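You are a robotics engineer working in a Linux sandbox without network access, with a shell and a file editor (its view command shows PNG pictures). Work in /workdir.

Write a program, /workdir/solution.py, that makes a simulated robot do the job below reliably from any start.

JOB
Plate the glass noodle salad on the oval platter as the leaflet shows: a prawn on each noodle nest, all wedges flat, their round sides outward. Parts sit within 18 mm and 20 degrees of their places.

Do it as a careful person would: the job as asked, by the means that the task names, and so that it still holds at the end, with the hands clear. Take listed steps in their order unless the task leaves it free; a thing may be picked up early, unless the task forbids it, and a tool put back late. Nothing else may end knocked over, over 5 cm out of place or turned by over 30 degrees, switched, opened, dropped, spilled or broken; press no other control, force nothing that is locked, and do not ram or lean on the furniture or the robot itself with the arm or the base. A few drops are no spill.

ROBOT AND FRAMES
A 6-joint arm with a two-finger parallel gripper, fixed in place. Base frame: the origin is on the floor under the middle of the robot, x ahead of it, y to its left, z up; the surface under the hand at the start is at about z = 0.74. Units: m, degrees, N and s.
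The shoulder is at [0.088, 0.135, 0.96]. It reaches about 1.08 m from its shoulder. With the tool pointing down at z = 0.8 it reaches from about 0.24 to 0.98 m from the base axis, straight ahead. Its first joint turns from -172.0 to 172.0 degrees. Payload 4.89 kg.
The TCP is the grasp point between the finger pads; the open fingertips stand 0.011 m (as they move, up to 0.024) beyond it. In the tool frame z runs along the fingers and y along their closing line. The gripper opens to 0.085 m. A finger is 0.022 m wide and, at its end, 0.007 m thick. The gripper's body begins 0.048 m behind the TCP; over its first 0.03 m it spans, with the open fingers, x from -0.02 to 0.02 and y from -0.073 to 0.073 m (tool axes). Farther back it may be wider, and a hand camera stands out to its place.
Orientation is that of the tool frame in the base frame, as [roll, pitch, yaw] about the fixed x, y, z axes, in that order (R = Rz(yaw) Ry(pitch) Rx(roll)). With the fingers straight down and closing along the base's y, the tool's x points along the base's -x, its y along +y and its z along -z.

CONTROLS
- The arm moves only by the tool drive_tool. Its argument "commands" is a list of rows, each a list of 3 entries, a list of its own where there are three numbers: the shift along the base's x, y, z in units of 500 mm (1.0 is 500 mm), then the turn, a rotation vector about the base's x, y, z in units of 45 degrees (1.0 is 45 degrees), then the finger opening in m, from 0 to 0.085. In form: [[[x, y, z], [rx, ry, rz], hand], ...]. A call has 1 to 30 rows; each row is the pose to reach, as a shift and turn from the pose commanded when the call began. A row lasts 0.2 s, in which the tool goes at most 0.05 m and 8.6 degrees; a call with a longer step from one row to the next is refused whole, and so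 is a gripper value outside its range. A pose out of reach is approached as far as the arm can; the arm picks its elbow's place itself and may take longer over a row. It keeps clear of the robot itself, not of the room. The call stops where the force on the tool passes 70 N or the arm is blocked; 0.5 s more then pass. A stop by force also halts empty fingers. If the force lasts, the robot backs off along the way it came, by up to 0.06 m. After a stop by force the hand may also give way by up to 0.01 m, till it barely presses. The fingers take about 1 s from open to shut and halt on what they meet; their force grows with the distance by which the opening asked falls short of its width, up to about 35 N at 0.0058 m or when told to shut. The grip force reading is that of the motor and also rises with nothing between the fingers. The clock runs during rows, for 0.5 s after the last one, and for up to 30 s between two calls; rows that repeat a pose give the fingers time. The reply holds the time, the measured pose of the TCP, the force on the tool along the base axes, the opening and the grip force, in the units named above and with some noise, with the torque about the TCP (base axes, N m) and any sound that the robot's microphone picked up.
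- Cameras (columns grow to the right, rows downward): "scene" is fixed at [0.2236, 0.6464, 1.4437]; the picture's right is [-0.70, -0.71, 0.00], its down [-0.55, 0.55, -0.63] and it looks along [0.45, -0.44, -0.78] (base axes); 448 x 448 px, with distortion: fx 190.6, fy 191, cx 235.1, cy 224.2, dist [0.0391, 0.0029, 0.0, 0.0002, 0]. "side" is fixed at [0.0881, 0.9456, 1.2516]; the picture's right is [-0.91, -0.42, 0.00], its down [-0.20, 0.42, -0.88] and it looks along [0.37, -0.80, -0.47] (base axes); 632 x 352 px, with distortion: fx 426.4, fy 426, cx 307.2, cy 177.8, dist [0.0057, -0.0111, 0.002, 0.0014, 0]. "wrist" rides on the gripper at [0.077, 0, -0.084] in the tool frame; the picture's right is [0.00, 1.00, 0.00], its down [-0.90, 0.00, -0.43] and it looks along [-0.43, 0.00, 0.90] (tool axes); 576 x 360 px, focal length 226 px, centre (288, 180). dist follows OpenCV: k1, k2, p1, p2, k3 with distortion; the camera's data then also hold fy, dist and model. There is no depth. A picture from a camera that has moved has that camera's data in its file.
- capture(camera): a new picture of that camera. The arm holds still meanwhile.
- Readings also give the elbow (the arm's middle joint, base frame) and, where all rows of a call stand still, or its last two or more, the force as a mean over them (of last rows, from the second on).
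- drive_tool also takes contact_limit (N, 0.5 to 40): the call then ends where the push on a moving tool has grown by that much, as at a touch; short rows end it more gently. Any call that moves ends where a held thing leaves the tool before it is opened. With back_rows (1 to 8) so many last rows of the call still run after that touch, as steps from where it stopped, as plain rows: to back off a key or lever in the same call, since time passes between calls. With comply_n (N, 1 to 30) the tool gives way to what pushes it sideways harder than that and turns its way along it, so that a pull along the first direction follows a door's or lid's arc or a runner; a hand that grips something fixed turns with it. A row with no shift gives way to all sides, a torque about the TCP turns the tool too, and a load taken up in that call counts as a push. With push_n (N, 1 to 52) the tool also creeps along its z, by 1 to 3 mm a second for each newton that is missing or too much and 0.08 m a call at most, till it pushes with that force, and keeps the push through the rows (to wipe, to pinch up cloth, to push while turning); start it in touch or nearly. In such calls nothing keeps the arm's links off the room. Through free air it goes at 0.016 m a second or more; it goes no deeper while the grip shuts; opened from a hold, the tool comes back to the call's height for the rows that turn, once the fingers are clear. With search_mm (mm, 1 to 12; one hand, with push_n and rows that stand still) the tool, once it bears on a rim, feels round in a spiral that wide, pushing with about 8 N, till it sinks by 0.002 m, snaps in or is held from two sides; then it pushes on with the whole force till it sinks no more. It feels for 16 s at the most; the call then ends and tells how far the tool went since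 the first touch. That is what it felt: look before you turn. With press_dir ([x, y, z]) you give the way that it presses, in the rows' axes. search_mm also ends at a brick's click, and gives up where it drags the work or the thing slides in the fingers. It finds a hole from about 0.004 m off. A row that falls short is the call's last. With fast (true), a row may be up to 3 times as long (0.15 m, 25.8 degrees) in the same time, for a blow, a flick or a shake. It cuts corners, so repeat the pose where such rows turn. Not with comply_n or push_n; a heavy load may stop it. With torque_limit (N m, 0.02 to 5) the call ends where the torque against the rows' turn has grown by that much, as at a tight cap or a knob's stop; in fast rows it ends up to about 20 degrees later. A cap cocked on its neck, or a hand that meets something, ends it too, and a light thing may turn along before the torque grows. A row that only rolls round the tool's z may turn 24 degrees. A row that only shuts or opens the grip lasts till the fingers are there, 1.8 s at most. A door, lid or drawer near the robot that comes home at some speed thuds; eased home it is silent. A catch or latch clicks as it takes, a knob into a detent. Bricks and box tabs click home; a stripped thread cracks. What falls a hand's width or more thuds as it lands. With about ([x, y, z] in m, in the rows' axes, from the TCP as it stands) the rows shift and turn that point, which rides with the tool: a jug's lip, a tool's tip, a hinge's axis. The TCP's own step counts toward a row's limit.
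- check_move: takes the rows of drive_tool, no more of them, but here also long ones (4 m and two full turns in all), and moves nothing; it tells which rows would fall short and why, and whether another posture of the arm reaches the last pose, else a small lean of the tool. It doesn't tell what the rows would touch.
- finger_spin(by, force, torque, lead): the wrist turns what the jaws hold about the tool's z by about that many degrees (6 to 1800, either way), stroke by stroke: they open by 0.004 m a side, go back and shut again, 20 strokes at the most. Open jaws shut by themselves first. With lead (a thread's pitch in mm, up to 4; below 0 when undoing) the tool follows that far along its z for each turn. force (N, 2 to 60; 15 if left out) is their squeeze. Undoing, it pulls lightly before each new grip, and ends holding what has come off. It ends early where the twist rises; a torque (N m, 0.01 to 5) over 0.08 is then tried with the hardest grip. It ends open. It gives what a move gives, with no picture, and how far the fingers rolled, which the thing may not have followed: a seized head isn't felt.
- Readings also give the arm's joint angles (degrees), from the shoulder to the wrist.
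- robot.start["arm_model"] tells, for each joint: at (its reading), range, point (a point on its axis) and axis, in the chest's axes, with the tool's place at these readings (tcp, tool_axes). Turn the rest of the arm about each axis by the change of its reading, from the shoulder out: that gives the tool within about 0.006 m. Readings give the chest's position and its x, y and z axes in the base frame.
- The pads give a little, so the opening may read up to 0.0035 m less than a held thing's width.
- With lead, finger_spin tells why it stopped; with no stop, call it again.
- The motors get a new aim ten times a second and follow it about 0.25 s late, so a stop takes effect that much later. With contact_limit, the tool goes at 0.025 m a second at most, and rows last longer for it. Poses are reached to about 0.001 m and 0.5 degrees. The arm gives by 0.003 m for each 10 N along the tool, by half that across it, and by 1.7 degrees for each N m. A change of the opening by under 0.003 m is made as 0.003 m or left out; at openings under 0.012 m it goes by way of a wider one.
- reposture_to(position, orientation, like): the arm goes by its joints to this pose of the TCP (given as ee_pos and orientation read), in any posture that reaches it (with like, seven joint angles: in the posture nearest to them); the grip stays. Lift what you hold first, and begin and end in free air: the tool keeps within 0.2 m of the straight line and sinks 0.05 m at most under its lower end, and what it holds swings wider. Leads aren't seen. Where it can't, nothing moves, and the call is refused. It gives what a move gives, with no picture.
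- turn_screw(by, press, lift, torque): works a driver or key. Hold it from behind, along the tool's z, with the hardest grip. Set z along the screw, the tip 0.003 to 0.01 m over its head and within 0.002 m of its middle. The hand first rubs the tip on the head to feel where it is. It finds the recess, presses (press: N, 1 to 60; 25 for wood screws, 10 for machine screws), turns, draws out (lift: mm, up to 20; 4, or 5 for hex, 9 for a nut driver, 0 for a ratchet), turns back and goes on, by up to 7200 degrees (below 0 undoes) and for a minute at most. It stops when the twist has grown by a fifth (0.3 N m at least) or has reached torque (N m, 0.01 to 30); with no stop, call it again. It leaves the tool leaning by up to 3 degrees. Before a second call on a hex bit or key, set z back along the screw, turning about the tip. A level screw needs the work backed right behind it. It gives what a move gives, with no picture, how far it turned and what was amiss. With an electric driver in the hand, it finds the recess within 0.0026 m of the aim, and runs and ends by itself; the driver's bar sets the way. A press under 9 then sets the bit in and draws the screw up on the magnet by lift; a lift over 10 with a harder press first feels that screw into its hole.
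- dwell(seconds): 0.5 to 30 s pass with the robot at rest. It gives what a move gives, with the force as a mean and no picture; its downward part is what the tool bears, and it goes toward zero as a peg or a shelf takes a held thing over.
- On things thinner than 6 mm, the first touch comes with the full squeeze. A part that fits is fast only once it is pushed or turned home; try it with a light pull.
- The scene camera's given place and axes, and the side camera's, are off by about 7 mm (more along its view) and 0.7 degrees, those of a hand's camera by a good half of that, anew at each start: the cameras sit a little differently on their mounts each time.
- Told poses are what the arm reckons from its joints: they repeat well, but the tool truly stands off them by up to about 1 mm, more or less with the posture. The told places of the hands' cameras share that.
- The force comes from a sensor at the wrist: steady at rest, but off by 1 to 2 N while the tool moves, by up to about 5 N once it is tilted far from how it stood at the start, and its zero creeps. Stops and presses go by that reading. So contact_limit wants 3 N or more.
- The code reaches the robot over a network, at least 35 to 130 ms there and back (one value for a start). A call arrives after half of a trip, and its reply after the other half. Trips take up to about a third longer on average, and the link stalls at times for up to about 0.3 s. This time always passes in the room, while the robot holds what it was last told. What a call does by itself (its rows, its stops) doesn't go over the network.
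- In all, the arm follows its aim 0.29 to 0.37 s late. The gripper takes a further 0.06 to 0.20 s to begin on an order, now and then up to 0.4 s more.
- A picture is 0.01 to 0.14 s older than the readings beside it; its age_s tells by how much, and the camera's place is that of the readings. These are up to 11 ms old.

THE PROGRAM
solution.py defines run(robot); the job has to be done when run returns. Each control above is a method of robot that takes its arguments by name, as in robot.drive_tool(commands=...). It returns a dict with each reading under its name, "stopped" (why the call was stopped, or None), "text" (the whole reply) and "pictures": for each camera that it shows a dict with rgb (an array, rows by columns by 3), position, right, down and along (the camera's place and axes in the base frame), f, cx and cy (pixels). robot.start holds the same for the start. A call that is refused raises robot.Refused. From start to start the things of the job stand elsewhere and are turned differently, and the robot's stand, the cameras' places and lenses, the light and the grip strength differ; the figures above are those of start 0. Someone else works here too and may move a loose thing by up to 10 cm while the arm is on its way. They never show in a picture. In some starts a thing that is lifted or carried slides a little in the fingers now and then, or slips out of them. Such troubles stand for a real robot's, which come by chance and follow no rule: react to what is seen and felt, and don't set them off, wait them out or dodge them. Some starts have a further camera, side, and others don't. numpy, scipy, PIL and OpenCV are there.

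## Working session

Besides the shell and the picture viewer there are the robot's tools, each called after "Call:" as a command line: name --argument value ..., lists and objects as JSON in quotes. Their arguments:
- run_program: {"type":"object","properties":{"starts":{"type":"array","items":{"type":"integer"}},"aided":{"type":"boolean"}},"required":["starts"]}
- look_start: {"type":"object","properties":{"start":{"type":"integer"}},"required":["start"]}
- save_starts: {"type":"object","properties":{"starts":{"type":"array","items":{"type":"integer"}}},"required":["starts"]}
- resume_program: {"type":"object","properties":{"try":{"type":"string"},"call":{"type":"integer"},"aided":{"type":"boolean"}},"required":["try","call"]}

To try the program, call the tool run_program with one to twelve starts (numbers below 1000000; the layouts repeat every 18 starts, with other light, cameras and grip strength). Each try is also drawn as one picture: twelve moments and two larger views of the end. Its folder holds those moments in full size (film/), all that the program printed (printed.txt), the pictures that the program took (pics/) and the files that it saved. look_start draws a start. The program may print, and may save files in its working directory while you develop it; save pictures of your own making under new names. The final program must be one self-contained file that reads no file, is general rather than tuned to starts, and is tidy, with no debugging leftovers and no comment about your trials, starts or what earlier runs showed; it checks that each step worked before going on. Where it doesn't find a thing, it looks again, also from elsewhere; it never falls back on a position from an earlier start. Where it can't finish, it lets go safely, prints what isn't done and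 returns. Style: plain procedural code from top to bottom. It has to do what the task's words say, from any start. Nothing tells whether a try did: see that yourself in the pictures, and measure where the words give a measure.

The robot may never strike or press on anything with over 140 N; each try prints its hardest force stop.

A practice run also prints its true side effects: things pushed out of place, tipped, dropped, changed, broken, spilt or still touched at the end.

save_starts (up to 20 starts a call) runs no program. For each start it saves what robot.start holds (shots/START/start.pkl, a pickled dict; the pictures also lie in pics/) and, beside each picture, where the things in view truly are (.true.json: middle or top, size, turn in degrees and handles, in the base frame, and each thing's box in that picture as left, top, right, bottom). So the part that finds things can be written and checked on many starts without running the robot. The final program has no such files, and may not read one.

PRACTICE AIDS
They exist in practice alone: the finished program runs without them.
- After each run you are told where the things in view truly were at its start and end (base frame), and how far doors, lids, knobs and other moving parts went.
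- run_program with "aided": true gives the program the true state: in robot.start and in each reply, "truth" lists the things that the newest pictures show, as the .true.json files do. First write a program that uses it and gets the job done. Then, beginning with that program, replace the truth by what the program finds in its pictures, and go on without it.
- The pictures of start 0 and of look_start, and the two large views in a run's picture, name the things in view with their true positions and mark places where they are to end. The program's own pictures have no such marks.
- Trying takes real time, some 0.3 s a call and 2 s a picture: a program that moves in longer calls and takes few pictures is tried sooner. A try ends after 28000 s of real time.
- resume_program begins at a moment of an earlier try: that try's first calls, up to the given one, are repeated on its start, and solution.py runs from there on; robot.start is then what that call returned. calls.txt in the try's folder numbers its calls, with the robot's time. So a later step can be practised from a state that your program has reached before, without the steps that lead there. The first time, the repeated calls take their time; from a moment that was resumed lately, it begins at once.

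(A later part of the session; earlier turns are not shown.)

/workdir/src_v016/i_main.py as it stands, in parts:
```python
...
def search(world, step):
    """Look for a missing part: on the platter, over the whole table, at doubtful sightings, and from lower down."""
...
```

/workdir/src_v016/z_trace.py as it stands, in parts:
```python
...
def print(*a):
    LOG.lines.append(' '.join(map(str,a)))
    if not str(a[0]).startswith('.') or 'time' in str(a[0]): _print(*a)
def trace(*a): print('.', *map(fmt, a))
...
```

Call:
run_program --starts '[1,2,3,5,6,7]' --aided true

```text
start 1: the program ran to its end; ended at 1540 s after 845 calls; force stops 0; side effects: none; picture: runs/017_start1/film.png
truly, at the start (base frame, m): oval platter middle [0.36, 0.506, 0.751], turned -43.0 degrees; glass noodle nest middle [0.554, 0.39, 0.763], turned -47.0 degrees; prawn middle [0.294, 0.239, 0.747], turned 81.0 degrees; glass noodle nest middle [0.486, 0.305, 0.763], turned -148.0 degrees; prawn middle [0.511, 0.232, 0.757], turned -125.0 degrees; glass noodle nest middle [0.594, 0.079, 0.753], turned -139.0 degrees; prawn middle [0.734, 0.191, 0.747], turned 23.0 degrees; tomato wedge middle [0.148, 0.43, 0.746], turned -45.0 degrees; onion wedge middle [-0.007, 0.652, 0.756], turned -32.0 degrees; tomato wedge middle [0.092, 0.624, 0.756], turned -62.0 degrees; onion wedge middle [0.074, 0.675, 0.756], turned 45.0 degrees; tomato wedge middle [0.146, 0.678, 0.756], turned -28.0 degrees; onion wedge middle [0.078, 0.731, 0.756], turned -145.0 degrees; tomato wedge middle [-0.086, 0.754, 0.746], turned -60.0 degrees; onion wedge middle [0.049, 0.848, 0.746], turned 49.0 degrees; lime wedge middle [0.601, 0.198, 0.756], turned -62.0 degrees
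truly, at the end (base frame, m): oval platter middle [0.36, 0.506, 0.751], turned -43.0 degrees; glass noodle nest middle [0.318, 0.548, 0.759], turned -43.0 degrees; prawn middle [0.4, 0.467, 0.779], turned 36.0 degrees; glass noodle nest middle [0.36, 0.509, 0.759], turned -116.0 degrees; prawn middle [0.361, 0.51, 0.779], turned -3.0 degrees; glass noodle nest middle [0.402, 0.469, 0.759], turned -141.0 degrees; prawn middle [0.318, 0.548, 0.779], turned -44.0 degrees; tomato wedge middle [0.264, 0.521, 0.752], turned 136.0 degrees; onion wedge middle [0.42, 0.533, 0.752], turned -43.0 degrees; tomato wedge middle [0.337, 0.446, 0.752], turned 136.0 degrees; onion wedge middle [0.343, 0.601, 0.752], turned -44.0 degrees; tomato wedge middle [0.299, 0.482, 0.752], turned 136.0 degrees; onion wedge middle [0.382, 0.569, 0.752], turned -43.0 degrees; tomato wedge middle [0.377, 0.414, 0.752], turned 136.0 degrees; onion wedge middle [0.454, 0.494, 0.752], turned -43.0 degrees; lime wedge middle [0.429, 0.41, 0.752], turned -134.0 degrees
The nest did not get to its place.
The onion did not get to its place.
The onion did not get to its place.
The onion did not get to its place.
The tomato did not get to its place.
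. time 1539.7 real 1638

start 2: the program ran to its end; ended at 1144 s after 703 calls; force stops 0; side effects: none; picture: runs/017_start2/film.png
truly, at the start (base frame, m): oval platter middle [0.515, 0.084, 0.751], turned -86.0 degrees; glass noodle nest middle [0.338, -0.145, 0.763], turned -146.0 degrees; prawn middle [0.574, -0.176, 0.757], turned 122.0 degrees; glass noodle nest middle [0.456, -0.196, 0.763], turned -64.0 degrees; prawn middle [0.524, -0.272, 0.757], turned 116.0 degrees; glass noodle nest middle [0.691, -0.312, 0.753], turned -162.0 degrees; prawn middle [0.657, -0.144, 0.752], turned 90.0 degrees; tomato wedge middle [0.332, 0.064, 0.746], turned 145.0 degrees; onion wedge middle [0.39, 0.461, 0.756], turned 35.0 degrees; tomato wedge middle [0.452, 0.33, 0.756], turned -107.0 degrees; onion wedge middle [0.441, 0.39, 0.756], turned 29.0 degrees; tomato wedge middle [0.537, 0.357, 0.756], turned 43.0 degrees; onion wedge middle [0.528, 0.42, 0.756], turned -107.0 degrees; tomato wedge middle [0.758, 0.439, 0.746], turned 116.0 degrees; onion wedge middle [0.6, 0.462, 0.756], turned -173.0 degrees; lime wedge middle [0.481, -0.345, 0.756], turned 113.0 degrees
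truly, at the end (base frame, m): oval platter middle [0.515, 0.084, 0.751], turned -86.0 degrees; glass noodle nest middle [0.512, 0.142, 0.759], turned -141.0 degrees; prawn middle [0.52, 0.027, 0.779], turned -6.0 degrees; glass noodle nest middle [0.517, 0.084, 0.759], turned -105.0 degrees; prawn middle [0.513, 0.143, 0.779], turned -86.0 degrees; glass noodle nest middle [0.521, 0.026, 0.759], turned -163.0 degrees; prawn middle [0.516, 0.085, 0.779], turned -41.0 degrees; tomato wedge middle [0.454, 0.159, 0.752], turned 94.0 degrees; onion wedge middle [0.577, 0.012, 0.752], turned -86.0 degrees; tomato wedge middle [0.454, 0.107, 0.752], turned 94.0 degrees; onion wedge middle [0.566, 0.166, 0.752], turned -86.0 degrees; tomato wedge middle [0.458, 0.053, 0.752], turned 94.0 degrees; onion wedge middle [0.574, 0.114, 0.752], turned -86.0 degrees; tomato wedge middle [0.466, 0.002, 0.752], turned 94.0 degrees; onion wedge middle [0.578, 0.062, 0.752], turned -86.0 degrees; lime wedge middle [0.547, -0.032, 0.752], turned -176.0 degrees
The nest did not get to its place.
The tomato did not get to its place.
The bowl did not get to its place.
. time 1143.5 real 1089

start 3: the program ran to its end; ended at 3614 s after 2148 calls; force stops 0; side effects: none; picture: runs/017_start3/film.png
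truly, at the start (base frame, m): oval platter middle [0.46, 0.026, 0.751], turned -16.0 degrees; glass noodle nest middle [0.39, -0.18, 0.763], turned -90.0 degrees; prawn middle [0.353, -0.27, 0.757], turned 124.0 degrees; glass noodle nest middle [0.507, -0.195, 0.763], turned 69.0 degrees; prawn middle [0.485, -0.26, 0.757], turned -90.0 degrees; glass noodle nest middle [0.613, -0.202, 0.763], turned -138.0 degrees; prawn middle [0.387, -0.415, 0.747], turned -130.0 degrees; tomato wedge middle [0.598, 0.248, 0.746], turned -163.0 degrees; onion wedge middle [0.349, 0.442, 0.756], turned -55.0 degrees; tomato wedge middle [0.452, 0.33, 0.756], turned -107.0 degrees; onion wedge middle [0.468, 0.388, 0.756], turned -169.0 degrees; tomato wedge middle [0.528, 0.33, 0.756], turned -73.0 degrees; onion wedge middle [0.534, 0.403, 0.756], turned 14.0 degrees; tomato wedge middle [0.604, 0.442, 0.756], turned 109.0 degrees; onion wedge middle [0.435, 0.235, 0.746], turned 75.0 degrees; lime wedge middle [0.473, -0.329, 0.756], turned -119.0 degrees
truly, at the end (base frame, m): oval platter middle [0.458, 0.027, 0.751], turned -17.0 degrees; glass noodle nest middle [0.402, 0.043, 0.759], turned -92.0 degrees; prawn middle [0.401, 0.045, 0.779], turned -17.0 degrees; glass noodle nest middle [0.458, 0.027, 0.759], turned 95.0 degrees; prawn middle [0.513, 0.011, 0.779], turned 62.0 degrees; glass noodle nest middle [0.514, 0.01, 0.759], turned -139.0 degrees; prawn middle [0.458, 0.028, 0.779], turned 23.0 degrees; tomato wedge middle [0.368, -0.005, 0.752], turned 164.0 degrees; onion wedge middle [0.544, 0.045, 0.752], turned -3.0 degrees; tomato wedge middle [0.415, -0.022, 0.752], turned 164.0 degrees; onion wedge middle [0.448, 0.093, 0.752], turned -16.0 degrees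; tomato wedge middle [0.465, -0.037, 0.752], turned 164.0 degrees; onion wedge middle [0.501, 0.077, 0.752], turned -16.0 degrees; tomato wedge middle [0.542, 0.081, 0.752], turned 152.0 degrees; onion wedge middle [0.396, 0.103, 0.752], turned -16.0 degrees; lime wedge middle [0.576, 0.015, 0.752], turned -106.0 degrees
The nest did not get to its place.
The nest did not get to its place.
The nest did not come up.
The prawn did not get to its place.
The prawn did not get to its place.
The prawn did not come up.
The onion did not get to its place.
Looking for another onion.
The onion did not get to its place.
The onion did not get to its place.
The tomato did not get to its place.
The tomato did not come up.
The tomato did not come up.
The tomato did not come up.
The tomato did not come up.
The tomato did not come up.
The tomato did not come up.
The tomato did not come up.
The lime did not get to its place.
The lime did not get to its place.
The lime is not where it seemed to be.
The lime is not where it seemed to be.
The lime is not where it seemed to be.
The lime did not come up.
The lime is not where it seemed to be.
The tomato did not come up.
The tomato did not come up.
The tomato did not come up.
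The tomato did not come up.
The tomato did not come up.
The tomato did not come up.
The tomato did not come up.
. time 3614.2 real 3610
Not done: the onion at (0.078, 0.056) on the platter.
Not done: the tomato at (0.078, -0.056) on the platter.

start 5: the program ran to its end; ended at 2656 s after 1732 calls; force stops 0; side effects: tomato wedge broken; tomato wedge broken; picture: runs/017_start5/film.png
truly, at the start (base frame, m): oval platter middle [0.549, 0.031, 0.751], turned -88.0 degrees; glass noodle nest middle [0.361, -0.235, 0.763], turned -15.0 degrees; prawn middle [0.347, -0.385, 0.757], turned -122.0 degrees; glass noodle nest middle [0.49, -0.23, 0.763], turned -107.0 degrees; prawn middle [0.532, -0.316, 0.757], turned 4.0 degrees; glass noodle nest middle [0.623, -0.212, 0.763], turned 92.0 degrees; prawn middle [0.367, -0.105, 0.747], turned -39.0 degrees; tomato wedge middle [0.376, 0.106, 0.746], turned 92.0 degrees; onion wedge middle [0.359, 0.394, 0.756], turned -41.0 degrees; tomato wedge middle [0.452, 0.28, 0.756], turned -107.0 degrees; onion wedge middle [0.452, 0.37, 0.756], turned -90.0 degrees; tomato wedge middle [0.528, 0.28, 0.756], turned -73.0 degrees; onion wedge middle [0.499, 0.351, 0.756], turned -172.0 degrees; tomato wedge middle [0.601, 0.312, 0.756], turned 10.0 degrees; onion wedge middle [0.629, 0.484, 0.746], turned -157.0 degrees; lime wedge middle [0.515, -0.385, 0.756], turned -107.0 degrees
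truly, at the end (base frame, m): oval platter middle [0.549, 0.031, 0.751], turned -88.0 degrees; glass noodle nest middle [0.552, -0.027, 0.759], turned -14.0 degrees; prawn middle [0.549, 0.089, 0.779], turned -89.0 degrees; glass noodle nest middle [0.55, 0.032, 0.759], turned -149.0 degrees; prawn middle [0.55, 0.032, 0.779], turned -49.0 degrees; glass noodle nest middle [0.549, 0.089, 0.759], turned 94.0 degrees; prawn middle [0.552, -0.026, 0.779], turned -8.0 degrees; tomato wedge middle [0.491, 0.109, 0.752], turned 92.0 degrees; onion wedge middle [0.611, 0.008, 0.752], turned -88.0 degrees; tomato wedge middle [0.485, 0.079, 0.758], turned 120.0 degrees; onion wedge middle [0.609, 0.058, 0.752], turned -88.0 degrees; tomato wedge middle [0.473, 0.297, 0.756], turned -92.0 degrees; onion wedge middle [0.603, 0.111, 0.752], turned -88.0 degrees; tomato wedge middle [0.497, -0.048, 0.752], turned -88.0 degrees; onion wedge middle [0.609, -0.046, 0.752], turned -88.0 degrees; lime wedge middle [0.576, -0.086, 0.752], turned -178.0 degrees
The onion did not get to its place.
The tomato did not come up.
The tomato did not come up.
The tomato did not come up.
The tomato did not get to its place.
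The tomato did not come up.
The tomato did not come up.
The tomato did not come up.
The tomato did not come up.
The tomato did not get to its place.
The tomato did not come up.
The tomato did not come up.
The tomato did not come up.
The tomato is not where it seemed to be.
The tomato did not come up.
The tomato did not come up.
The tomato did not come up.
The tomato did not come up.
The tomato did not get to its place.
The tomato did not come up.
The tomato did not get to its place.
The lime did not get to its place.
. time 2655.8 real 2217
Not done: the tomato at (-0.026, -0.06) on the platter.
Not done: the tomato at (0.026, -0.06) on the platter.

start 6: the program ran to its end; ended at 1638 s after 983 calls; force stops 0; side effects: none; picture: runs/017_start6/film.png
truly, at the start (base frame, m): oval platter middle [0.498, 0.105, 0.751], turned -174.0 degrees; glass noodle nest middle [0.508, -0.376, 0.753], turned 18.0 degrees; prawn middle [0.35, -0.081, 0.753], turned 155.0 degrees; glass noodle nest middle [0.49, -0.13, 0.763], turned -107.0 degrees; prawn middle [0.455, -0.225, 0.757], turned -89.0 degrees; glass noodle nest middle [0.672, -0.219, 0.753], turned 93.0 degrees; prawn middle [0.381, -0.195, 0.757], turned -32.0 degrees; tomato wedge middle [0.417, 0.286, 0.746], turned -86.0 degrees; onion wedge middle [0.395, 0.503, 0.756], turned -76.0 degrees; tomato wedge middle [0.452, 0.38, 0.756], turned -107.0 degrees; onion wedge middle [0.452, 0.47, 0.756], turned -90.0 degrees; tomato wedge middle [0.528, 0.38, 0.756], turned -73.0 degrees; onion wedge middle [0.505, 0.438, 0.756], turned 175.0 degrees; tomato wedge middle [0.634, 0.528, 0.754], turned -116.0 degrees; onion wedge middle [0.661, 0.453, 0.753], turned 161.0 degrees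; lime wedge middle [0.515, -0.285, 0.756], turned -107.0 degrees
truly, at the end (base frame, m): oval platter middle [0.498, 0.105, 0.751], turned -174.0 degrees; glass noodle nest middle [0.439, 0.098, 0.759], turned 23.0 degrees; prawn middle [0.439, 0.098, 0.779], turned -94.0 degrees; glass noodle nest middle [0.554, 0.108, 0.759], turned -93.0 degrees; prawn middle [0.555, 0.108, 0.779], turned -174.0 degrees; glass noodle nest middle [0.5, 0.105, 0.759], turned 98.0 degrees; prawn middle [0.5, 0.105, 0.779], turned -138.0 degrees; tomato wedge middle [0.57, 0.168, 0.752], turned 6.0 degrees; onion wedge middle [0.426, 0.041, 0.752], turned -174.0 degrees; tomato wedge middle [0.465, 0.162, 0.752], turned 6.0 degrees; onion wedge middle [0.478, 0.043, 0.752], turned -174.0 degrees; tomato wedge middle [0.517, 0.166, 0.752], turned 6.0 degrees; onion wedge middle [0.581, 0.055, 0.752], turned -173.0 degrees; tomato wedge middle [0.415, 0.152, 0.752], turned 6.0 degrees; onion wedge middle [0.53, 0.047, 0.752], turned -174.0 degrees; lime wedge middle [0.382, 0.07, 0.752], turned 95.0 degrees
The nest is not where it seemed to be.
The nest did not get to its place.
The nest did not get to its place.
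The prawn did not get to its place.
The prawn did not get to its place.
The onion did not get to its place.
The onion is not where it seemed to be.
The tomato did not get to its place.
The lime did not get to its place.
The bowl did not get to its place.
. time 1638.4 real 1723

start 7: the program ran to its end; ended at 2179 s after 1450 calls; force stops 0; side effects: none; picture: runs/017_start7/film.png
truly, at the start (base frame, m): oval platter middle [0.57, 0.126, 0.751], turned -94.0 degrees; glass noodle nest middle [0.656, -0.273, 0.763], turned -118.0 degrees; prawn middle [0.375, -0.031, 0.747], turned 98.0 degrees; glass noodle nest middle [0.54, -0.13, 0.763], turned -107.0 degrees; prawn middle [0.493, -0.215, 0.757], turned -67.0 degrees; glass noodle nest middle [0.664, -0.102, 0.763], turned 164.0 degrees; prawn middle [0.664, -0.352, 0.747], turned -82.0 degrees; tomato wedge middle [0.373, 0.442, 0.751], turned -77.0 degrees; onion wedge middle [0.432, 0.491, 0.756], turned 96.0 degrees; tomato wedge middle [0.513, 0.394, 0.756], turned -154.0 degrees; onion wedge middle [0.503, 0.465, 0.756], turned -88.0 degrees; tomato wedge middle [0.582, 0.377, 0.756], turned -71.0 degrees; onion wedge middle [0.579, 0.467, 0.756], turned -105.0 degrees; tomato wedge middle [0.382, 0.197, 0.746], turned -102.0 degrees; onion wedge middle [0.684, 0.449, 0.756], turned 122.0 degrees; lime wedge middle [0.565, -0.285, 0.756], turned -107.0 degrees
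truly, at the end (base frame, m): oval platter middle [0.57, 0.126, 0.751], turned -94.0 degrees; glass noodle nest middle [0.566, 0.067, 0.759], turned -121.0 degrees; prawn middle [0.566, 0.069, 0.779], turned -15.0 degrees; glass noodle nest middle [0.571, 0.126, 0.759], turned -65.0 degrees; prawn middle [0.572, 0.126, 0.779], turned -54.0 degrees; glass noodle nest middle [0.574, 0.18, 0.759], turned 160.0 degrees; prawn middle [0.511, -0.222, 0.757], turned -92.0 degrees; tomato wedge middle [0.51, 0.051, 0.752], turned 86.0 degrees; onion wedge middle [0.622, 0.047, 0.752], turned -94.0 degrees; tomato wedge middle [0.512, 0.158, 0.752], turned 87.0 degrees; onion wedge middle [0.629, 0.097, 0.752], turned -94.0 degrees; tomato wedge middle [0.51, 0.102, 0.752], turned 87.0 degrees; onion wedge middle [0.632, 0.149, 0.752], turned -94.0 degrees; tomato wedge middle [0.518, 0.21, 0.752], turned 85.0 degrees; onion wedge middle [0.631, 0.2, 0.752], turned -94.0 degrees; lime wedge middle [0.585, 0.007, 0.752], turned 176.0 degrees
The nest did not get to its place.
The prawn did not get to its place.
The prawn did not get to its place.
The prawn did not get to its place.
The onion did not get to its place.
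The tomato did not get to its place.
The tomato is not where it seemed to be.
The tomato did not come up.
The tomato did not come up.
The lime did not get to its place.
The lime did not get to its place.
. time 2179.0 real 1973
Not done: the prawn at (-0.058, 0.0) on the platter.
```

```bash
cd /workdir; grep -c DROP runs/017_start*/trace.txt; cat > tr.sh <<'EOF'
#!/bin/sh
# tr.sh dir 'from-pattern' n width : compact trace
grep -v -E "^. (platter|end)" runs/$1/trace.txt | awk '/^. grip/{g=g" "$3":"$5; next} {if(g!=""){print ". grip"g; g=""} print}' | sed -n "/$2/,\$p" | head -$3 | sed 's/stopped in row [0-9]*: the force on the tool changed[^[]*/TOUCH /; s/ cost / c/; s/ snug False//' | cut -c1-${4:-170}
EOF
chmod +x tr.sh; ./tr.sh 017_start5 "step ('tomato', -0.078" 75
```

```text
runs/017_start1/trace.txt:5
runs/017_start2/trace.txt:3
runs/017_start3/trace.txt:10
runs/017_start5/trace.txt:6
runs/017_start6/trace.txt:8
runs/017_start7/trace.txt:8
. step ('tomato', -0.078, -0.056, 180) 1 615.1
. look22 tomato[377, 106, 746] y92 t0 s1.81 err[1, 0, 0],0,t0
. plan tomato c1.3 width 0.0250 entry 0.0380 lean 0 rel [0.0005, -0.0001, 0.0197] goal [0.4913, 0.1068, 0.7528] 
. down None [0.5292, 0.1964, 0.2] [-0.1, -0.1, -0.4]
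. grip 0.0246:[0.1] 0.0242:[0.0] 0.0238:[1.2]
. held tomato None f1.1 true [-0.5, 0.5, -0.1] y-0 t0
. held tomato None f1.0 true [-0.5, 0.2, 0.3] y0 t1
. placed [0.1104, 0.0358, 0.8] None [0.0, 0.2, -0.7] 1.0
. look23 tomato[492, 107, 752] y92 t0 s1.71 err[1, 0, 0],0,t0 | prawn[550, 89, 779] y-85 t0 s1.57 err[1, 0, 0],4,t0
. step ('tomato', -0.026, -0.06, 180) 1 658.0
. look24 tomato[453, 281, 756] y-107 t0 s1.97 err[1, 1, 0],0,t0 | tomato[529, 281, 756] y-73 t0 s1.80 err[1, 1, 0],0,t0
. plan tomato c1.3 width 0.0250 entry 0.0380 lean 0 rel [0.0005, -0.0001, 0.0197] goal [0.4893, 0.0547, 0.7528] 
. down None [0.1457, 0.3211, -0.2] [-0.2, 0.1, -0.6]
. grip 0.0246:[0.0] 0.0242:[0.1] 0.0238:[0.8] 0.0234:[0.1] 0.023:[0.0] 0.0226:[0.1] 0.0222:[0.0] 0.0218:[0.0] 0.0214:[0.0]
The tomato did not come up.
. look25 tomato[456, 280, 756] y-106 t0 s1.23 err[3, 0, 0],1,t0 | tomato[529, 281, 756] y-73 t0 s1.82 err[1, 1, 0],-0,t0
. step ('tomato', -0.026, -0.06, 180) 2 724.9
. look26 tomato[456, 280, 756] y-106 t0 s1.32 err[3, 0, 0],1,t0 | tomato[529, 281, 756] y-72 t0 s1.81 err[1, 1, 0],1,t0
. plan tomato c4.3 width 0.0250 entry 0.0380 lean 0 rel [0.0005, -0.0001, 0.0197] goal [0.4893, 0.0547, 0.7528] 
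. down None [-0.3283, -0.4963, -0.9] [0.5, -0.2, -0.4]
. grip 0.0246:[0.0] 0.0242:[0.0] 0.0238:[0.1] 0.0234:[0.1] 0.023:[0.0] 0.0226:[0.1] 0.0222:[0.1] 0.0218:[0.1] 0.0214:[0.0]
The tomato did not come up.
. look27 tomato[458, 280, 756] y-105 t0 s1.23 err[3, 1, 0],1,t0 | tomato[529, 281, 756] y-73 t0 s1.80 err[1, 1, 0],-0,t0
. step ('tomato', -0.026, -0.06, 180) 3 792.4
. look28 tomato[458, 279, 756] y-106 t0 s1.23 err[3, 0, 0],0,t0 | tomato[529, 281, 756] y-73 t0 s1.68 err[1, 1, 0],0,t0
. plan tomato c16.7 width 0.0460 entry 0.0590 lean 12 rel [0.0, -0.0027, 0.025] goal [0.4871, 0.0491, 0.7528] 
. down None [-0.282, 0.4242, 0.1263] [-0.3, 0.0, -0.9]
. grip 0.0456:[0.1] 0.0452:[0.2] 0.0448:[0.1] 0.0444:[1.4] 0.044:[0.1] 0.0436:[0.3] 0.0432:[0.1] 0.0428:[0.2] 0.0424:[0.5]
. held tomato 0.47 f0.1 []
. placed [0.5, 0.0, 0.5] None [-0.2, 0.0, -1.2] 0.0
The tomato did not come up.
. look29 tomato[454, 281, 756] y-107 t0 s1.17 err[0, 1, 0],-0,t0 | tomato[529, 281, 756] y-73 t0 s1.72 err[1, 1, 0],0,t0
. step ('tomato', -0.026, -0.06, 180) 4 874.9
. look30 tomato[454, 281, 756] y-108 t0 s1.22 err[0, 1, 0],-1,t0 | tomato[529, 280, 756] y-73 t0 s1.71 err[1, 0, 0],0,t0
. plan tomato c19.7 width 0.0460 entry 0.0590 lean 12 rel [0.0, -0.0027, 0.025] goal [0.4871, 0.0491, 0.7528] 
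. down None [0.3206, -0.4859, -0.5737] [-0.4, 0.3, -0.8]
. grip 0.0456:[0.1] 0.0452:[0.1] 0.0448:[0.0] 0.0444:[0.1] 0.044:[0.0] 0.0436:[0.6] 0.0432:[0.9] 0.0428:[0.6] 0.0424:[0.7]
. held tomato None f0.5 true [-0.7, 0.6, 0.1] y0 t0
. DROP tomato [0.4898, 0.0493, 0.8367] [-0.0205, -0.0596, 0.0909]
. held tomato 0.53 f0.0 []
. short TOUCH [0.4908, 0.049, 0.7889] [0.8, -1.1, -0.9] 0.0428 0.0 957.4 [-0.0003, 0.0, -0.0112] [-13.4, 15.7, 0.0, 142.3, 169.5, 86.8, 165.2] []
. placed [0.3, 0.0, 11.1608] TOUCH [0.8, -1.1, -0.9] 0.0
The tomato did not get to its place.
. look31 tomato[491, 77, 757] y140 t31 s1.03 err[6, -2, -1],20,t33 | onion[516, 89, 752] y104 t0 s0.75 | tomato[492, 110, 752] y92 t0 s1.17 err[1, 1, 0],-0,t0 | prawn[548
. step ('tomato', -0.026, -0.06, 180) 5 965.0
. look32 tomato[487, 77, 752] y119 t0 s1.36 err[2, -2, -6],-1,t33 | tomato[492, 109, 752] y92 t0 s1.31 err[1, 0, 0],0,t0 | prawn[550, 89, 779] y-85 t0 s1.55 err[1, 0, 0],
. no plan
. step ('tomato', -0.026, -0.06, 180) 6 975.1
. look33 tomato[529, 281, 756] y-73 t0 s1.96 err[1, 1, 0],0,t0 | tomato[602, 312, 756] y10 t0 s2.01 err[1, 0, 0],0,t0
. plan tomato c1.4 width 0.0250 entry 0.0380 lean 0 rel [0.0005, -0.0001, 0.0197] goal [0.5193, 0.3408, 0.7568] STAGE
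. down None [0.0707, 0.5913, -0.3] [0.2, -0.7, -0.3]
. grip 0.0246:[0.4] 0.0242:[0.1] 0.0238:[1.2]
. held tomato None f1.1 true [-0.8, -0.6, 0.1] y-0 t0
. held tomato None f1.0 true [-0.4, -0.5, -0.4] y0 t0
. placed [0.4315, -0.243, -0.5] None [0.1, -0.4, -0.6] 1.2
. look34 tomato[521, 341, 756] y-60 t0 s1.98 err[1, 1, 0],0,t0
. step ('tomato', -0.026, -0.06, 180) 7 1020.3
. look35 tomato[602, 312, 756] y10 t0 s1.99 err[1, 0, 0],-0,t0
. plan tomato c1.4 width 0.0250 entry 0.0380 lean 0 rel [0.0005, -0.0001, 0.0197] goal [0.5795, 0.2811, 0.7568] STAGE
. down None [-0.506, -0.2641, -0.3] [0.0, -0.2, -0.9]
. grip 0.0246:[0.4] 0.0242:[0.1] 0.0238:[1.2]
. held tomato None f1.2 true [0.6, 0.0, -0.6] y0 t0
. held tomato None f1.3 true [0.5, -0.2, -0.2] y0 t0
. placed [0.2886, -0.495, -0.3] None [0.4, -0.2, -1.1] 1.0
. look36 tomato[580, 281, 756] y0 t0 s1.98 err[1, 0, 0],0,t0
. step ('tomato', -0.026, -0.06, 180) 8 1064.9
. look37 tomato[580, 281, 756] y0 t0 s1.91 err[1, 0, 0],0,t0
. plan tomato c1.4 width 0.0250 entry 0.0380 lean 0 rel [0.0005, -0.0001, 0.0197] goal [0.3987, 0.4754, 0.7468] STAGE
. down None [-0.0464, -0.1223, -0.3] [0.4, -0.5, -0.5]
. grip 0.0246:[0.0] 0.0242:[0.9] 0.0238:[0.6]
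. held tomato None f0.8 true [1.3, 0.5, -0.6] y0 t0
. held tomato None f1.2 true [1.8, 0.5, -0.1] y0 t0
. placed [0.2326, 0.1943, 0.5] None [-0.3, -0.7, -0.6] 0.4
. look38 tomato[399, 476, 746] y0 t0 s1.89 err[1, 0, 0],0,t0
. step ('tomato', -0.026, -0.06, 180) 9 1110.1
```

```bash
cd /workdir && cat > t42.py <<'EOF'
# all grip sequences by kind and width
import glob,re,sys,collections,numpy as np
G=collections.defaultdict(list)
for f in sorted(sum((glob.glob(f'runs/{a}*/trace.txt') for a in sys.argv[2:]),[])):
    cur=None
    for l in open(f):
        if l.startswith('. plan'):
            a=l.split(); cur=dict(run=f.split('/')[1],kind=a[2],w=float(a[6]),seq=[],held=[],fail=False,lean=int(a[12])); G[a[2],round(cur['w']*1e3/3)*3 if a[2]!='prawn' else 0].append(cur)
        elif cur and l.startswith('. grip'):
            a=l.split(); cur['seq'].append((float(a[2]),float(a[3]),float(a[4].strip('[]'))))
        elif cur and l.startswith('. held'): cur['held'].append(float(re.search(r' f([-\d.]+)',l).group(1)))
        elif cur and 'did not come up' in l: cur['fail']=True
for key,g in sorted(G.items()):
    g=[c for c in g if c['seq']]
    print(key,len(g),'fails',sum(c['fail'] for c in g))
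    if sys.argv[1]=='stat':
        n=max(len(c['seq']) for c in g)
        for k in range(min(n,7)):
            r=[c['seq'][k] for c in g if len(c['seq'])>k and not c['fail']]
            if r: print('   step',k,'n',len(r),'asked',round(np.median([x[0] for x in r])*1e3,1),'read',np.percentile([x[1]*1e3 for x in r],[10,50,90]).round(1),'force',np.percentile([x[2] for x in r],[5,25,50,75,95]).round(1))
    elif key[0]==sys.argv[1]:
        for c in g:
            if len(c['seq'])>3 or c['fail']: print('  ',c['run'][1:3]+'/'+c['run'][9:],f"{c['seq'][0][0]*1e3:.1f}",' '.join(f'{x[2]}' for x in c['seq']),'| held',c['held'],'FAIL'*c['fail'])
EOF
python t42.py stat 011 013 014 016 017; python t42.py tomato 011 013 014 016 017 | grep -v "^('[^t]" | cut -c1-120
```

```text
Traceback (most recent call last):
  File "/workdir/t42.py", line 10, in <module>
    a=l.split(); cur['seq'].append((float(a[2]),float(a[3]),float(a[4].strip('[]'))))
                                                            ~~~~~^^^^^^^^^^^^^^^^^^
ValueError: could not convert string to float: '0.3,'
Traceback (most recent call last):
  File "/workdir/t42.py", line 10, in <module>
    a=l.split(); cur['seq'].append((float(a[2]),float(a[3]),float(a[4].strip('[]'))))
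                                                            ~~~~~^^^^^^^^^^^^^^^^^^
ValueError: could not convert string to float: '0.3,'
```

```bash
cd /workdir && ls && cat build.sh && wc -l src/*.py
```

```text
build.sh
data
dev.py
e1.py
e2.py
e3.py
ed.py
exp
lib0.py
o1.txt
o2.txt
off.py
pics
rl.py
runs
shots
sol.py
solution.py
src
src_v008
src_v010
src_v012
src_v014
src_v016
start0
t1.py
t10.py
t11.py
t12.py
t13.py
t14.py
t15.py
t16.py
t17.py
t18.py
t19.py
t2.py
t20.py
t21.py
t22.py
t23.py
t24.py
t25.py
t26.py
t27.py
t28.py
t29.py
t3.py
t30.py
t31.py
t32.py
t33.py
t34.py
t35.py
t36.py
t37.py
t38.py
t39.py
t4.py
t40.py
t41.py
t42.py
t5.py
t6.py
t7.py
t8.py
t9.py
tools_mont.py
tr.sh
#!/bin/sh
cd /workdir; cat src/*.py > sol.py; cp sol.py solution.py
  120 src/a_head.py
  104 src/b_shapes.py
  138 src/c_views.py
  212 src/d_room.py
  271 src/e_parts.py
  163 src/f_arm.py
  207 src/g_survey.py
  203 src/h_grasp.py
  311 src/i_main.py
   45 src/z_trace.py
 1774 total
```

```bash
cd /workdir && cat src/a_head.py src/f_arm.py
```

```text
"""Plate the glass noodle salad on the oval platter as the leaflet shows it.

The hand camera is calibrated on the platter's leaf, the table is mapped, and then each part is looked at from
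near by, gripped gently, set on its place and checked there. Lengths are in metres, angles in degrees.
"""
from types import SimpleNamespace

import cv2
import numpy as np
from scipy import ndimage
from scipy.interpolate import CubicSpline
from scipy.optimize import least_squares, linprog
from scipy.spatial.transform import Rotation

# The leaflet's steps in their order: kind, place on the platter (x to the right, y to the far side) and turn.
# A wedge's own y points to its round side, a prawn's own x to the gap between its head and its tail.
RECIPE = [
    ("nest", -0.058, 0.0, 0), ("nest", 0.0, 0.0, 0), ("nest", 0.058, 0.0, 0),
    ("prawn", 0.058, 0.0, 80), ("prawn", 0.0, 0.0, 40), ("prawn", -0.058, 0.0, 0),
    ("onion", -0.078, 0.056, 0), ("onion", -0.026, 0.060, 0), ("onion", 0.026, 0.060, 0), ("onion", 0.078, 0.056, 0),
    ("tomato", -0.078, -0.056, 180), ("tomato", -0.026, -0.060, 180),
    ("tomato", 0.026, -0.060, 180), ("tomato", 0.078, -0.056, 180),
    ("lime", 0.118, 0.022, -90), ("lime", 0.118, -0.022, -90),
    ("bowl", -0.115, 0.0, 0),
]
SIZE = {
    "nest": (0.052, 0.052, 0.026), "prawn": (0.039, 0.039, 0.013), "onion": (0.046, 0.021, 0.013),
    "tomato": (0.046, 0.025, 0.013), "lime": (0.038, 0.019, 0.013), "bowl": (0.050, 0.050, 0.024),
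}
WEDGES = ("onion", "tomato", "lime")
ROUND = ("nest", "bowl")
LEAF = (0.142, 0.0885)
RIM = 1.22  # the platter's outer edge, in sizes of the leaf
LEAF_HEIGHT = 0.006
RIM_HEIGHT = 0.022
LEAFLET = (0.42, 0.30)
LEAFLET_LEAN = 30
BOARD_HEIGHT = 0.010
LEVEL = np.cos(np.radians(45))  # a part whose own z rises less than this has tumbled
UP = np.array([0.0, 0.0, 1.0])
DOWN = np.diag([-1.0, 1.0, -1.0])


# ---------------------------------------------------------------- geometry

def turn(axis, angle):
    return Rotation.from_rotvec(np.multiply.outer(angle, unit(np.asarray(axis, float))), degrees=True).as_matrix()


def unit(v):
    return v / (np.linalg.norm(v, axis=-1, keepdims=True) + 1e-12)


def heading(v):
    return np.degrees(np.arctan2(v[1], v[0]))


def wrap(angle):
    return (angle + 180) % 360 - 180


def at_height(xy, z):
    xy = np.asarray(xy, float)[..., :2]
    return np.concatenate([xy, np.broadcast_to(z, xy.shape[:-1])[..., None]], -1)


def grid(*axes):
    return np.stack(np.meshgrid(*axes, indexing="ij"), -1).reshape(-1, len(axes))


def ring(radius, z, count=36):
    t = np.linspace(0, 2 * np.pi, count + 1)
    return at_height(np.c_[radius * np.cos(t), radius * np.sin(t)], z)


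def oval_size(points):
    """For points in the platter's frame, the size of the rounded oblong through them: 1 on the leaf's edge."""
    return (np.abs(points[..., :2] / LEAF) ** 2.97).sum(-1) ** (1 / 2.97)


def oval(size, count=120):
    rays = ring(1.0, 0.0, count)[:-1]
    return rays * size / oval_size(rays)[:, None]


def posed(pose, points):
    """Points given in the frame of a pose (p, R), in the base frame."""
    return np.asarray(points) @ pose.R.T + pose.p


def local(pose, points):
    return (points - pose.p) @ pose.R


def apart(a, b):
    return float(np.linalg.norm(a[:2] - b[:2]))


def tilt_of(R):
    """How far a frame's z is from the vertical, up or down."""
    return float(np.degrees(np.arccos(min(abs(R[2, 2]), 1.0))))


def angle_between(a, b):
    return float(np.degrees(Rotation.from_matrix(a @ b.T).magnitude()))


def shifted(pose, shift):
    return make_pose(pose.p + shift, pose.R)


def carried_along(pose, old, new):
    """Where a pose ends up if it rides on a frame that goes from old to new."""
    return make_pose(posed(new, local(old, pose.p)), new.R @ old.R.T @ pose.R)


def make_pose(p, R, **more):
    return SimpleNamespace(p=np.asarray(p, float), R=np.asarray(R, float), **more)


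# ---------------------------------------------------------------- the arm and the hand

OPEN = 0.085
CRUISE = 0.066  # fingers and what they hold travel this far over the table, above the plated parts
HIGH = 0.33  # and this far above the leaflet
COMPASS = ring(1.0, 0.0, 24)[:-1]
BALL = np.r_[COMPASS[::3], unit(COMPASS[::3] - UP), -UP[None]]


def tip_of(gap):
    """How far the fingertips stand beyond the TCP."""
    return np.interp(gap, [0.0, 0.025, 0.04, 0.055, 0.07, 0.085], [0.0241, 0.0237, 0.0227, 0.0201, 0.016, 0.0109])


def hand_points(gap):
    """Points on the fingers, the gripper's body and its camera, in the tool frame."""
    def jaws(xs, profile):
        return [[x, side * (gap / 2 + out), tip_of(gap) - back] for x in xs for out, back in profile for side in (-1, 1)]

    tips = jaws(np.linspace(-0.011, 0.011, 7), [(0, 0), (0.0035, 0), (0.0075, 0), (0.011, 0.002), (0.014, 0.004)])
    knuckles = jaws([-0.019, 0, 0.019], [(0.018, 0.039), (0.033, 0.045), (0.043, 0.07), (0.053, 0.095)])
    return np.r_[tips, knuckles, ring(0.02, -0.048, 4), ring(0.04, -0.085, 8), ring(0.045, -0.14, 8),
                 grid([-0.06, 0.07, 0.105], [-0.018, 0, 0.018], [-0.12, -0.096, -0.072])]


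def wrist_of(world, pose):
    """The wrist's place from the shoulder, and the first joint's angle."""
    wrist = pose.p - 0.242 * pose.R[:, 2] - world.shoulder
    return wrist, heading(wrist) - np.degrees(np.arcsin(0.134 / max(np.hypot(*wrist[:2]), 0.134)))


def arm_points(world, pose):
    """Points on the wrist and the forearm, or None where the arm does not reach the pose."""
    wrist, swing = wrist_of(world, pose)
    side, along = turn(UP, swing)[:, 1], pose.R[:, 2]
    bend = wrist + 0.1 * unit(np.cross(side, along))
    forearm_end = bend - 0.134 * side
    span = np.linalg.norm(forearm_end)
    roll = np.degrees(np.arctan2(side @ pose.R[:, 0], side @ pose.R[:, 1]))
    if not (0.157 < span < 0.808 and abs(roll) < 166 and np.hypot(*wrist[:2]) > 0.14):
        return None
    lift = np.degrees(np.arccos((0.425 ** 2 + span ** 2 - 0.392 ** 2) / (2 * 0.425 * span)))
    elbow = turn(side, -lift) @ unit(forearm_end) * 0.425
    middles = np.r_[[wrist + 0.06 * along, wrist, bend, bend - 0.067 * side], np.linspace(forearm_end, elbow, 6)]
    return (world.shoulder + middles[:, None] + 0.06 * BALL).reshape(-1, 3)


def parts_height(parts, points, margin):
    height = np.zeros(len(points))
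    for part in parts:
        near = np.flatnonzero(np.abs(points[:, :2] - part.p[:2]).max(1) < 0.035 + margin)
        if len(near):
            body = posed(part, BODY[part.kind])
            over = near[(points[near] @ COMPASS.T < (body @ COMPASS.T).max(0) + margin).all(1)]
            height[over] = np.maximum(height[over], body[:, 2].max())
    return height


def headroom(world, pose, points, parts, margin=0.0015):
    """How far points on the tool stay above everything; negative where they don't, or the pose is out of reach."""
    arm = arm_points(world, pose)
    if arm is None or (arm[:, 2] < np.maximum(furniture(world, arm, 0.02), world.table.p[2] + 0.04)).any():
        return -1.0
    points = posed(pose, points)
    floors = [support(world, points, margin), furniture(world, points, 0.012), parts_height(parts, points, margin)]
    return float((points[:, 2] - np.max(floors, axis=0)).min())


def tool_pose(world):
    return make_pose(world.state["ee_pos"], Rotation.from_euler("xyz", world.state["orientation"], degrees=True).as_matrix())


def yaw_and_lean(world, pose):
    """The tool's turn about the vertical, counted so that the last joint stays in its range, and its lean."""
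    _, _, z, w = Rotation.from_matrix(pose.R @ DOWN).as_quat()
    swing = wrist_of(world, pose)[1]
    yaw = swing + wrap(np.degrees(2 * np.arctan2(z, w)) - swing)
    return yaw, Rotation.from_matrix(turn(UP, -yaw) @ pose.R @ DOWN).as_rotvec()


def line(world, start, goal, step=0.04, twist=7.0):
    """Poses from start to goal, at most that many metres and degrees apart."""
    (yaw0, lean0), (yaw1, lean1) = yaw_and_lean(world, start), yaw_and_lean(world, goal)
    angle = abs(yaw1 - yaw0) + np.degrees(np.linalg.norm(lean1 - lean0))
    count = int(max(np.linalg.norm(goal.p - start.p) / step, angle / twist)) + 1
    return [make_pose(start.p + s * (goal.p - start.p),
                      turn(UP, yaw0 + s * (yaw1 - yaw0)) @ Rotation.from_rotvec(lean0 + s * (lean1 - lean0)).as_matrix() @ DOWN)
            for s in np.arange(1, count + 1) / count]


def through(world, corners, step=0.04, twist=7.0):
    return [pose for a, b in zip(corners, corners[1:]) for pose in line(world, a, b, step, twist)]


def route(world, start, goal, points, parts):
    """The corners of the shortest free way between two poses in the air, or None."""
    low, high = max(start.p[2], goal.p[2]), world.table.p[2] + HIGH
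    ways = [[]]
    for z in (low, max(low, high)):
        raised = [make_pose(at_height(pose.p, z), pose.R) for pose in (start, goal)]
        spots = at_height(posed(world.table, grid([-0.1, 0.0, 0.1], np.arange(-0.45, 0.5, 0.15), [0])), z)
        ways += [raised] + [[make_pose(spot, R)] for spot in spots for R in (start.R, goal.R)]
        ways += [[make_pose(spot, start.R), make_pose(spot, goal.R)] for spot in spots]
        ways += [[raised[0], make_pose(spot, start.R), make_pose(spot, goal.R), raised[1]] for spot in spots[7:14]]
    ways = [[start] + way + [goal] for way in ways]
    ways.sort(key=lambda way: sum(np.linalg.norm(b.p - a.p) + 0.001 for a, b in zip(way, way[1:])))
    need = min(0.006, max(headroom(world, start, points, parts, 0.005), 0.0))
    for way in ways:
        if all(headroom(world, pose, points, parts, 0.005) >= need for pose in through(world, way, 0.025, 10)):
            return way
    return None


def rows_to(world, poses):
    here = tool_pose(world)
    return [[((pose.p - here.p) / 0.5).tolist(),
             (Rotation.from_matrix(pose.R @ here.R.T).as_rotvec(degrees=True) / 45).tolist(), float(world.gap)]
            for pose in poses]


def drive(world, poses, **options):
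    """Go through poses, one to a row; tells whether the last was reached."""
    for first in range(0, len(poses), 24):
        some = poses[first:first + 24]
        world.state = world.robot.drive_tool(commands=rows_to(world, some), **options)
        here = tool_pose(world)
        if world.state["stopped"] or np.linalg.norm(here.p - some[-1].p) > 0.006 or angle_between(here.R, some[-1].R) > 3:
            trace("short", world.state["stopped"], world.state["ee_pos"], world.state["force"], world.state["finger_gap"], world.state["grip_force"], world.state["time"], (some[-1].p - here.p), world.state["joint angles"], [l for l in world.state["text"].split("\n") if "sound" in l or "hear" in l])
            return False
    return True


def move(world, goal, step=0.04, **options):
    return drive(world, line(world, tool_pose(world), goal, step), **options)


def travel(world, goal, load=np.zeros((0, 3)), step=0.04, twist=7.0):
    """Go to a pose in the air by a free way; load holds points on what is carried, in the tool frame."""
    way = route(world, tool_pose(world), goal, np.r_[hand_points(world.gap), load], world.parts)
    return way is not None and drive(world, through(world, way, step, twist))


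def set_fingers(world, *gaps):
    world.gap = gaps[-1]
    world.state = world.robot.drive_tool(commands=[[[0, 0, 0], [0, 0, 0], float(gap)] for gap in gaps])


def feel_to(world, goal):
    """Go to a pose slowly, ending at the first light touch; gives how far short of it the tool stopped."""
    way = goal.p - tool_pose(world).p
    near = shifted(goal, -unit(way) * min(0.016, np.linalg.norm(way)))
    drive(world, line(world, tool_pose(world), near, 0.005) + line(world, near, goal, 0.002), contact_limit=4)
    return float((goal.p - tool_pose(world).p) @ unit(way))


def snap(world):
    return world.robot.capture(camera="wrist")["pictures"]["wrist"]


def look(world):
    return develop(make_view(snap(world), world.mount), world.white)
```

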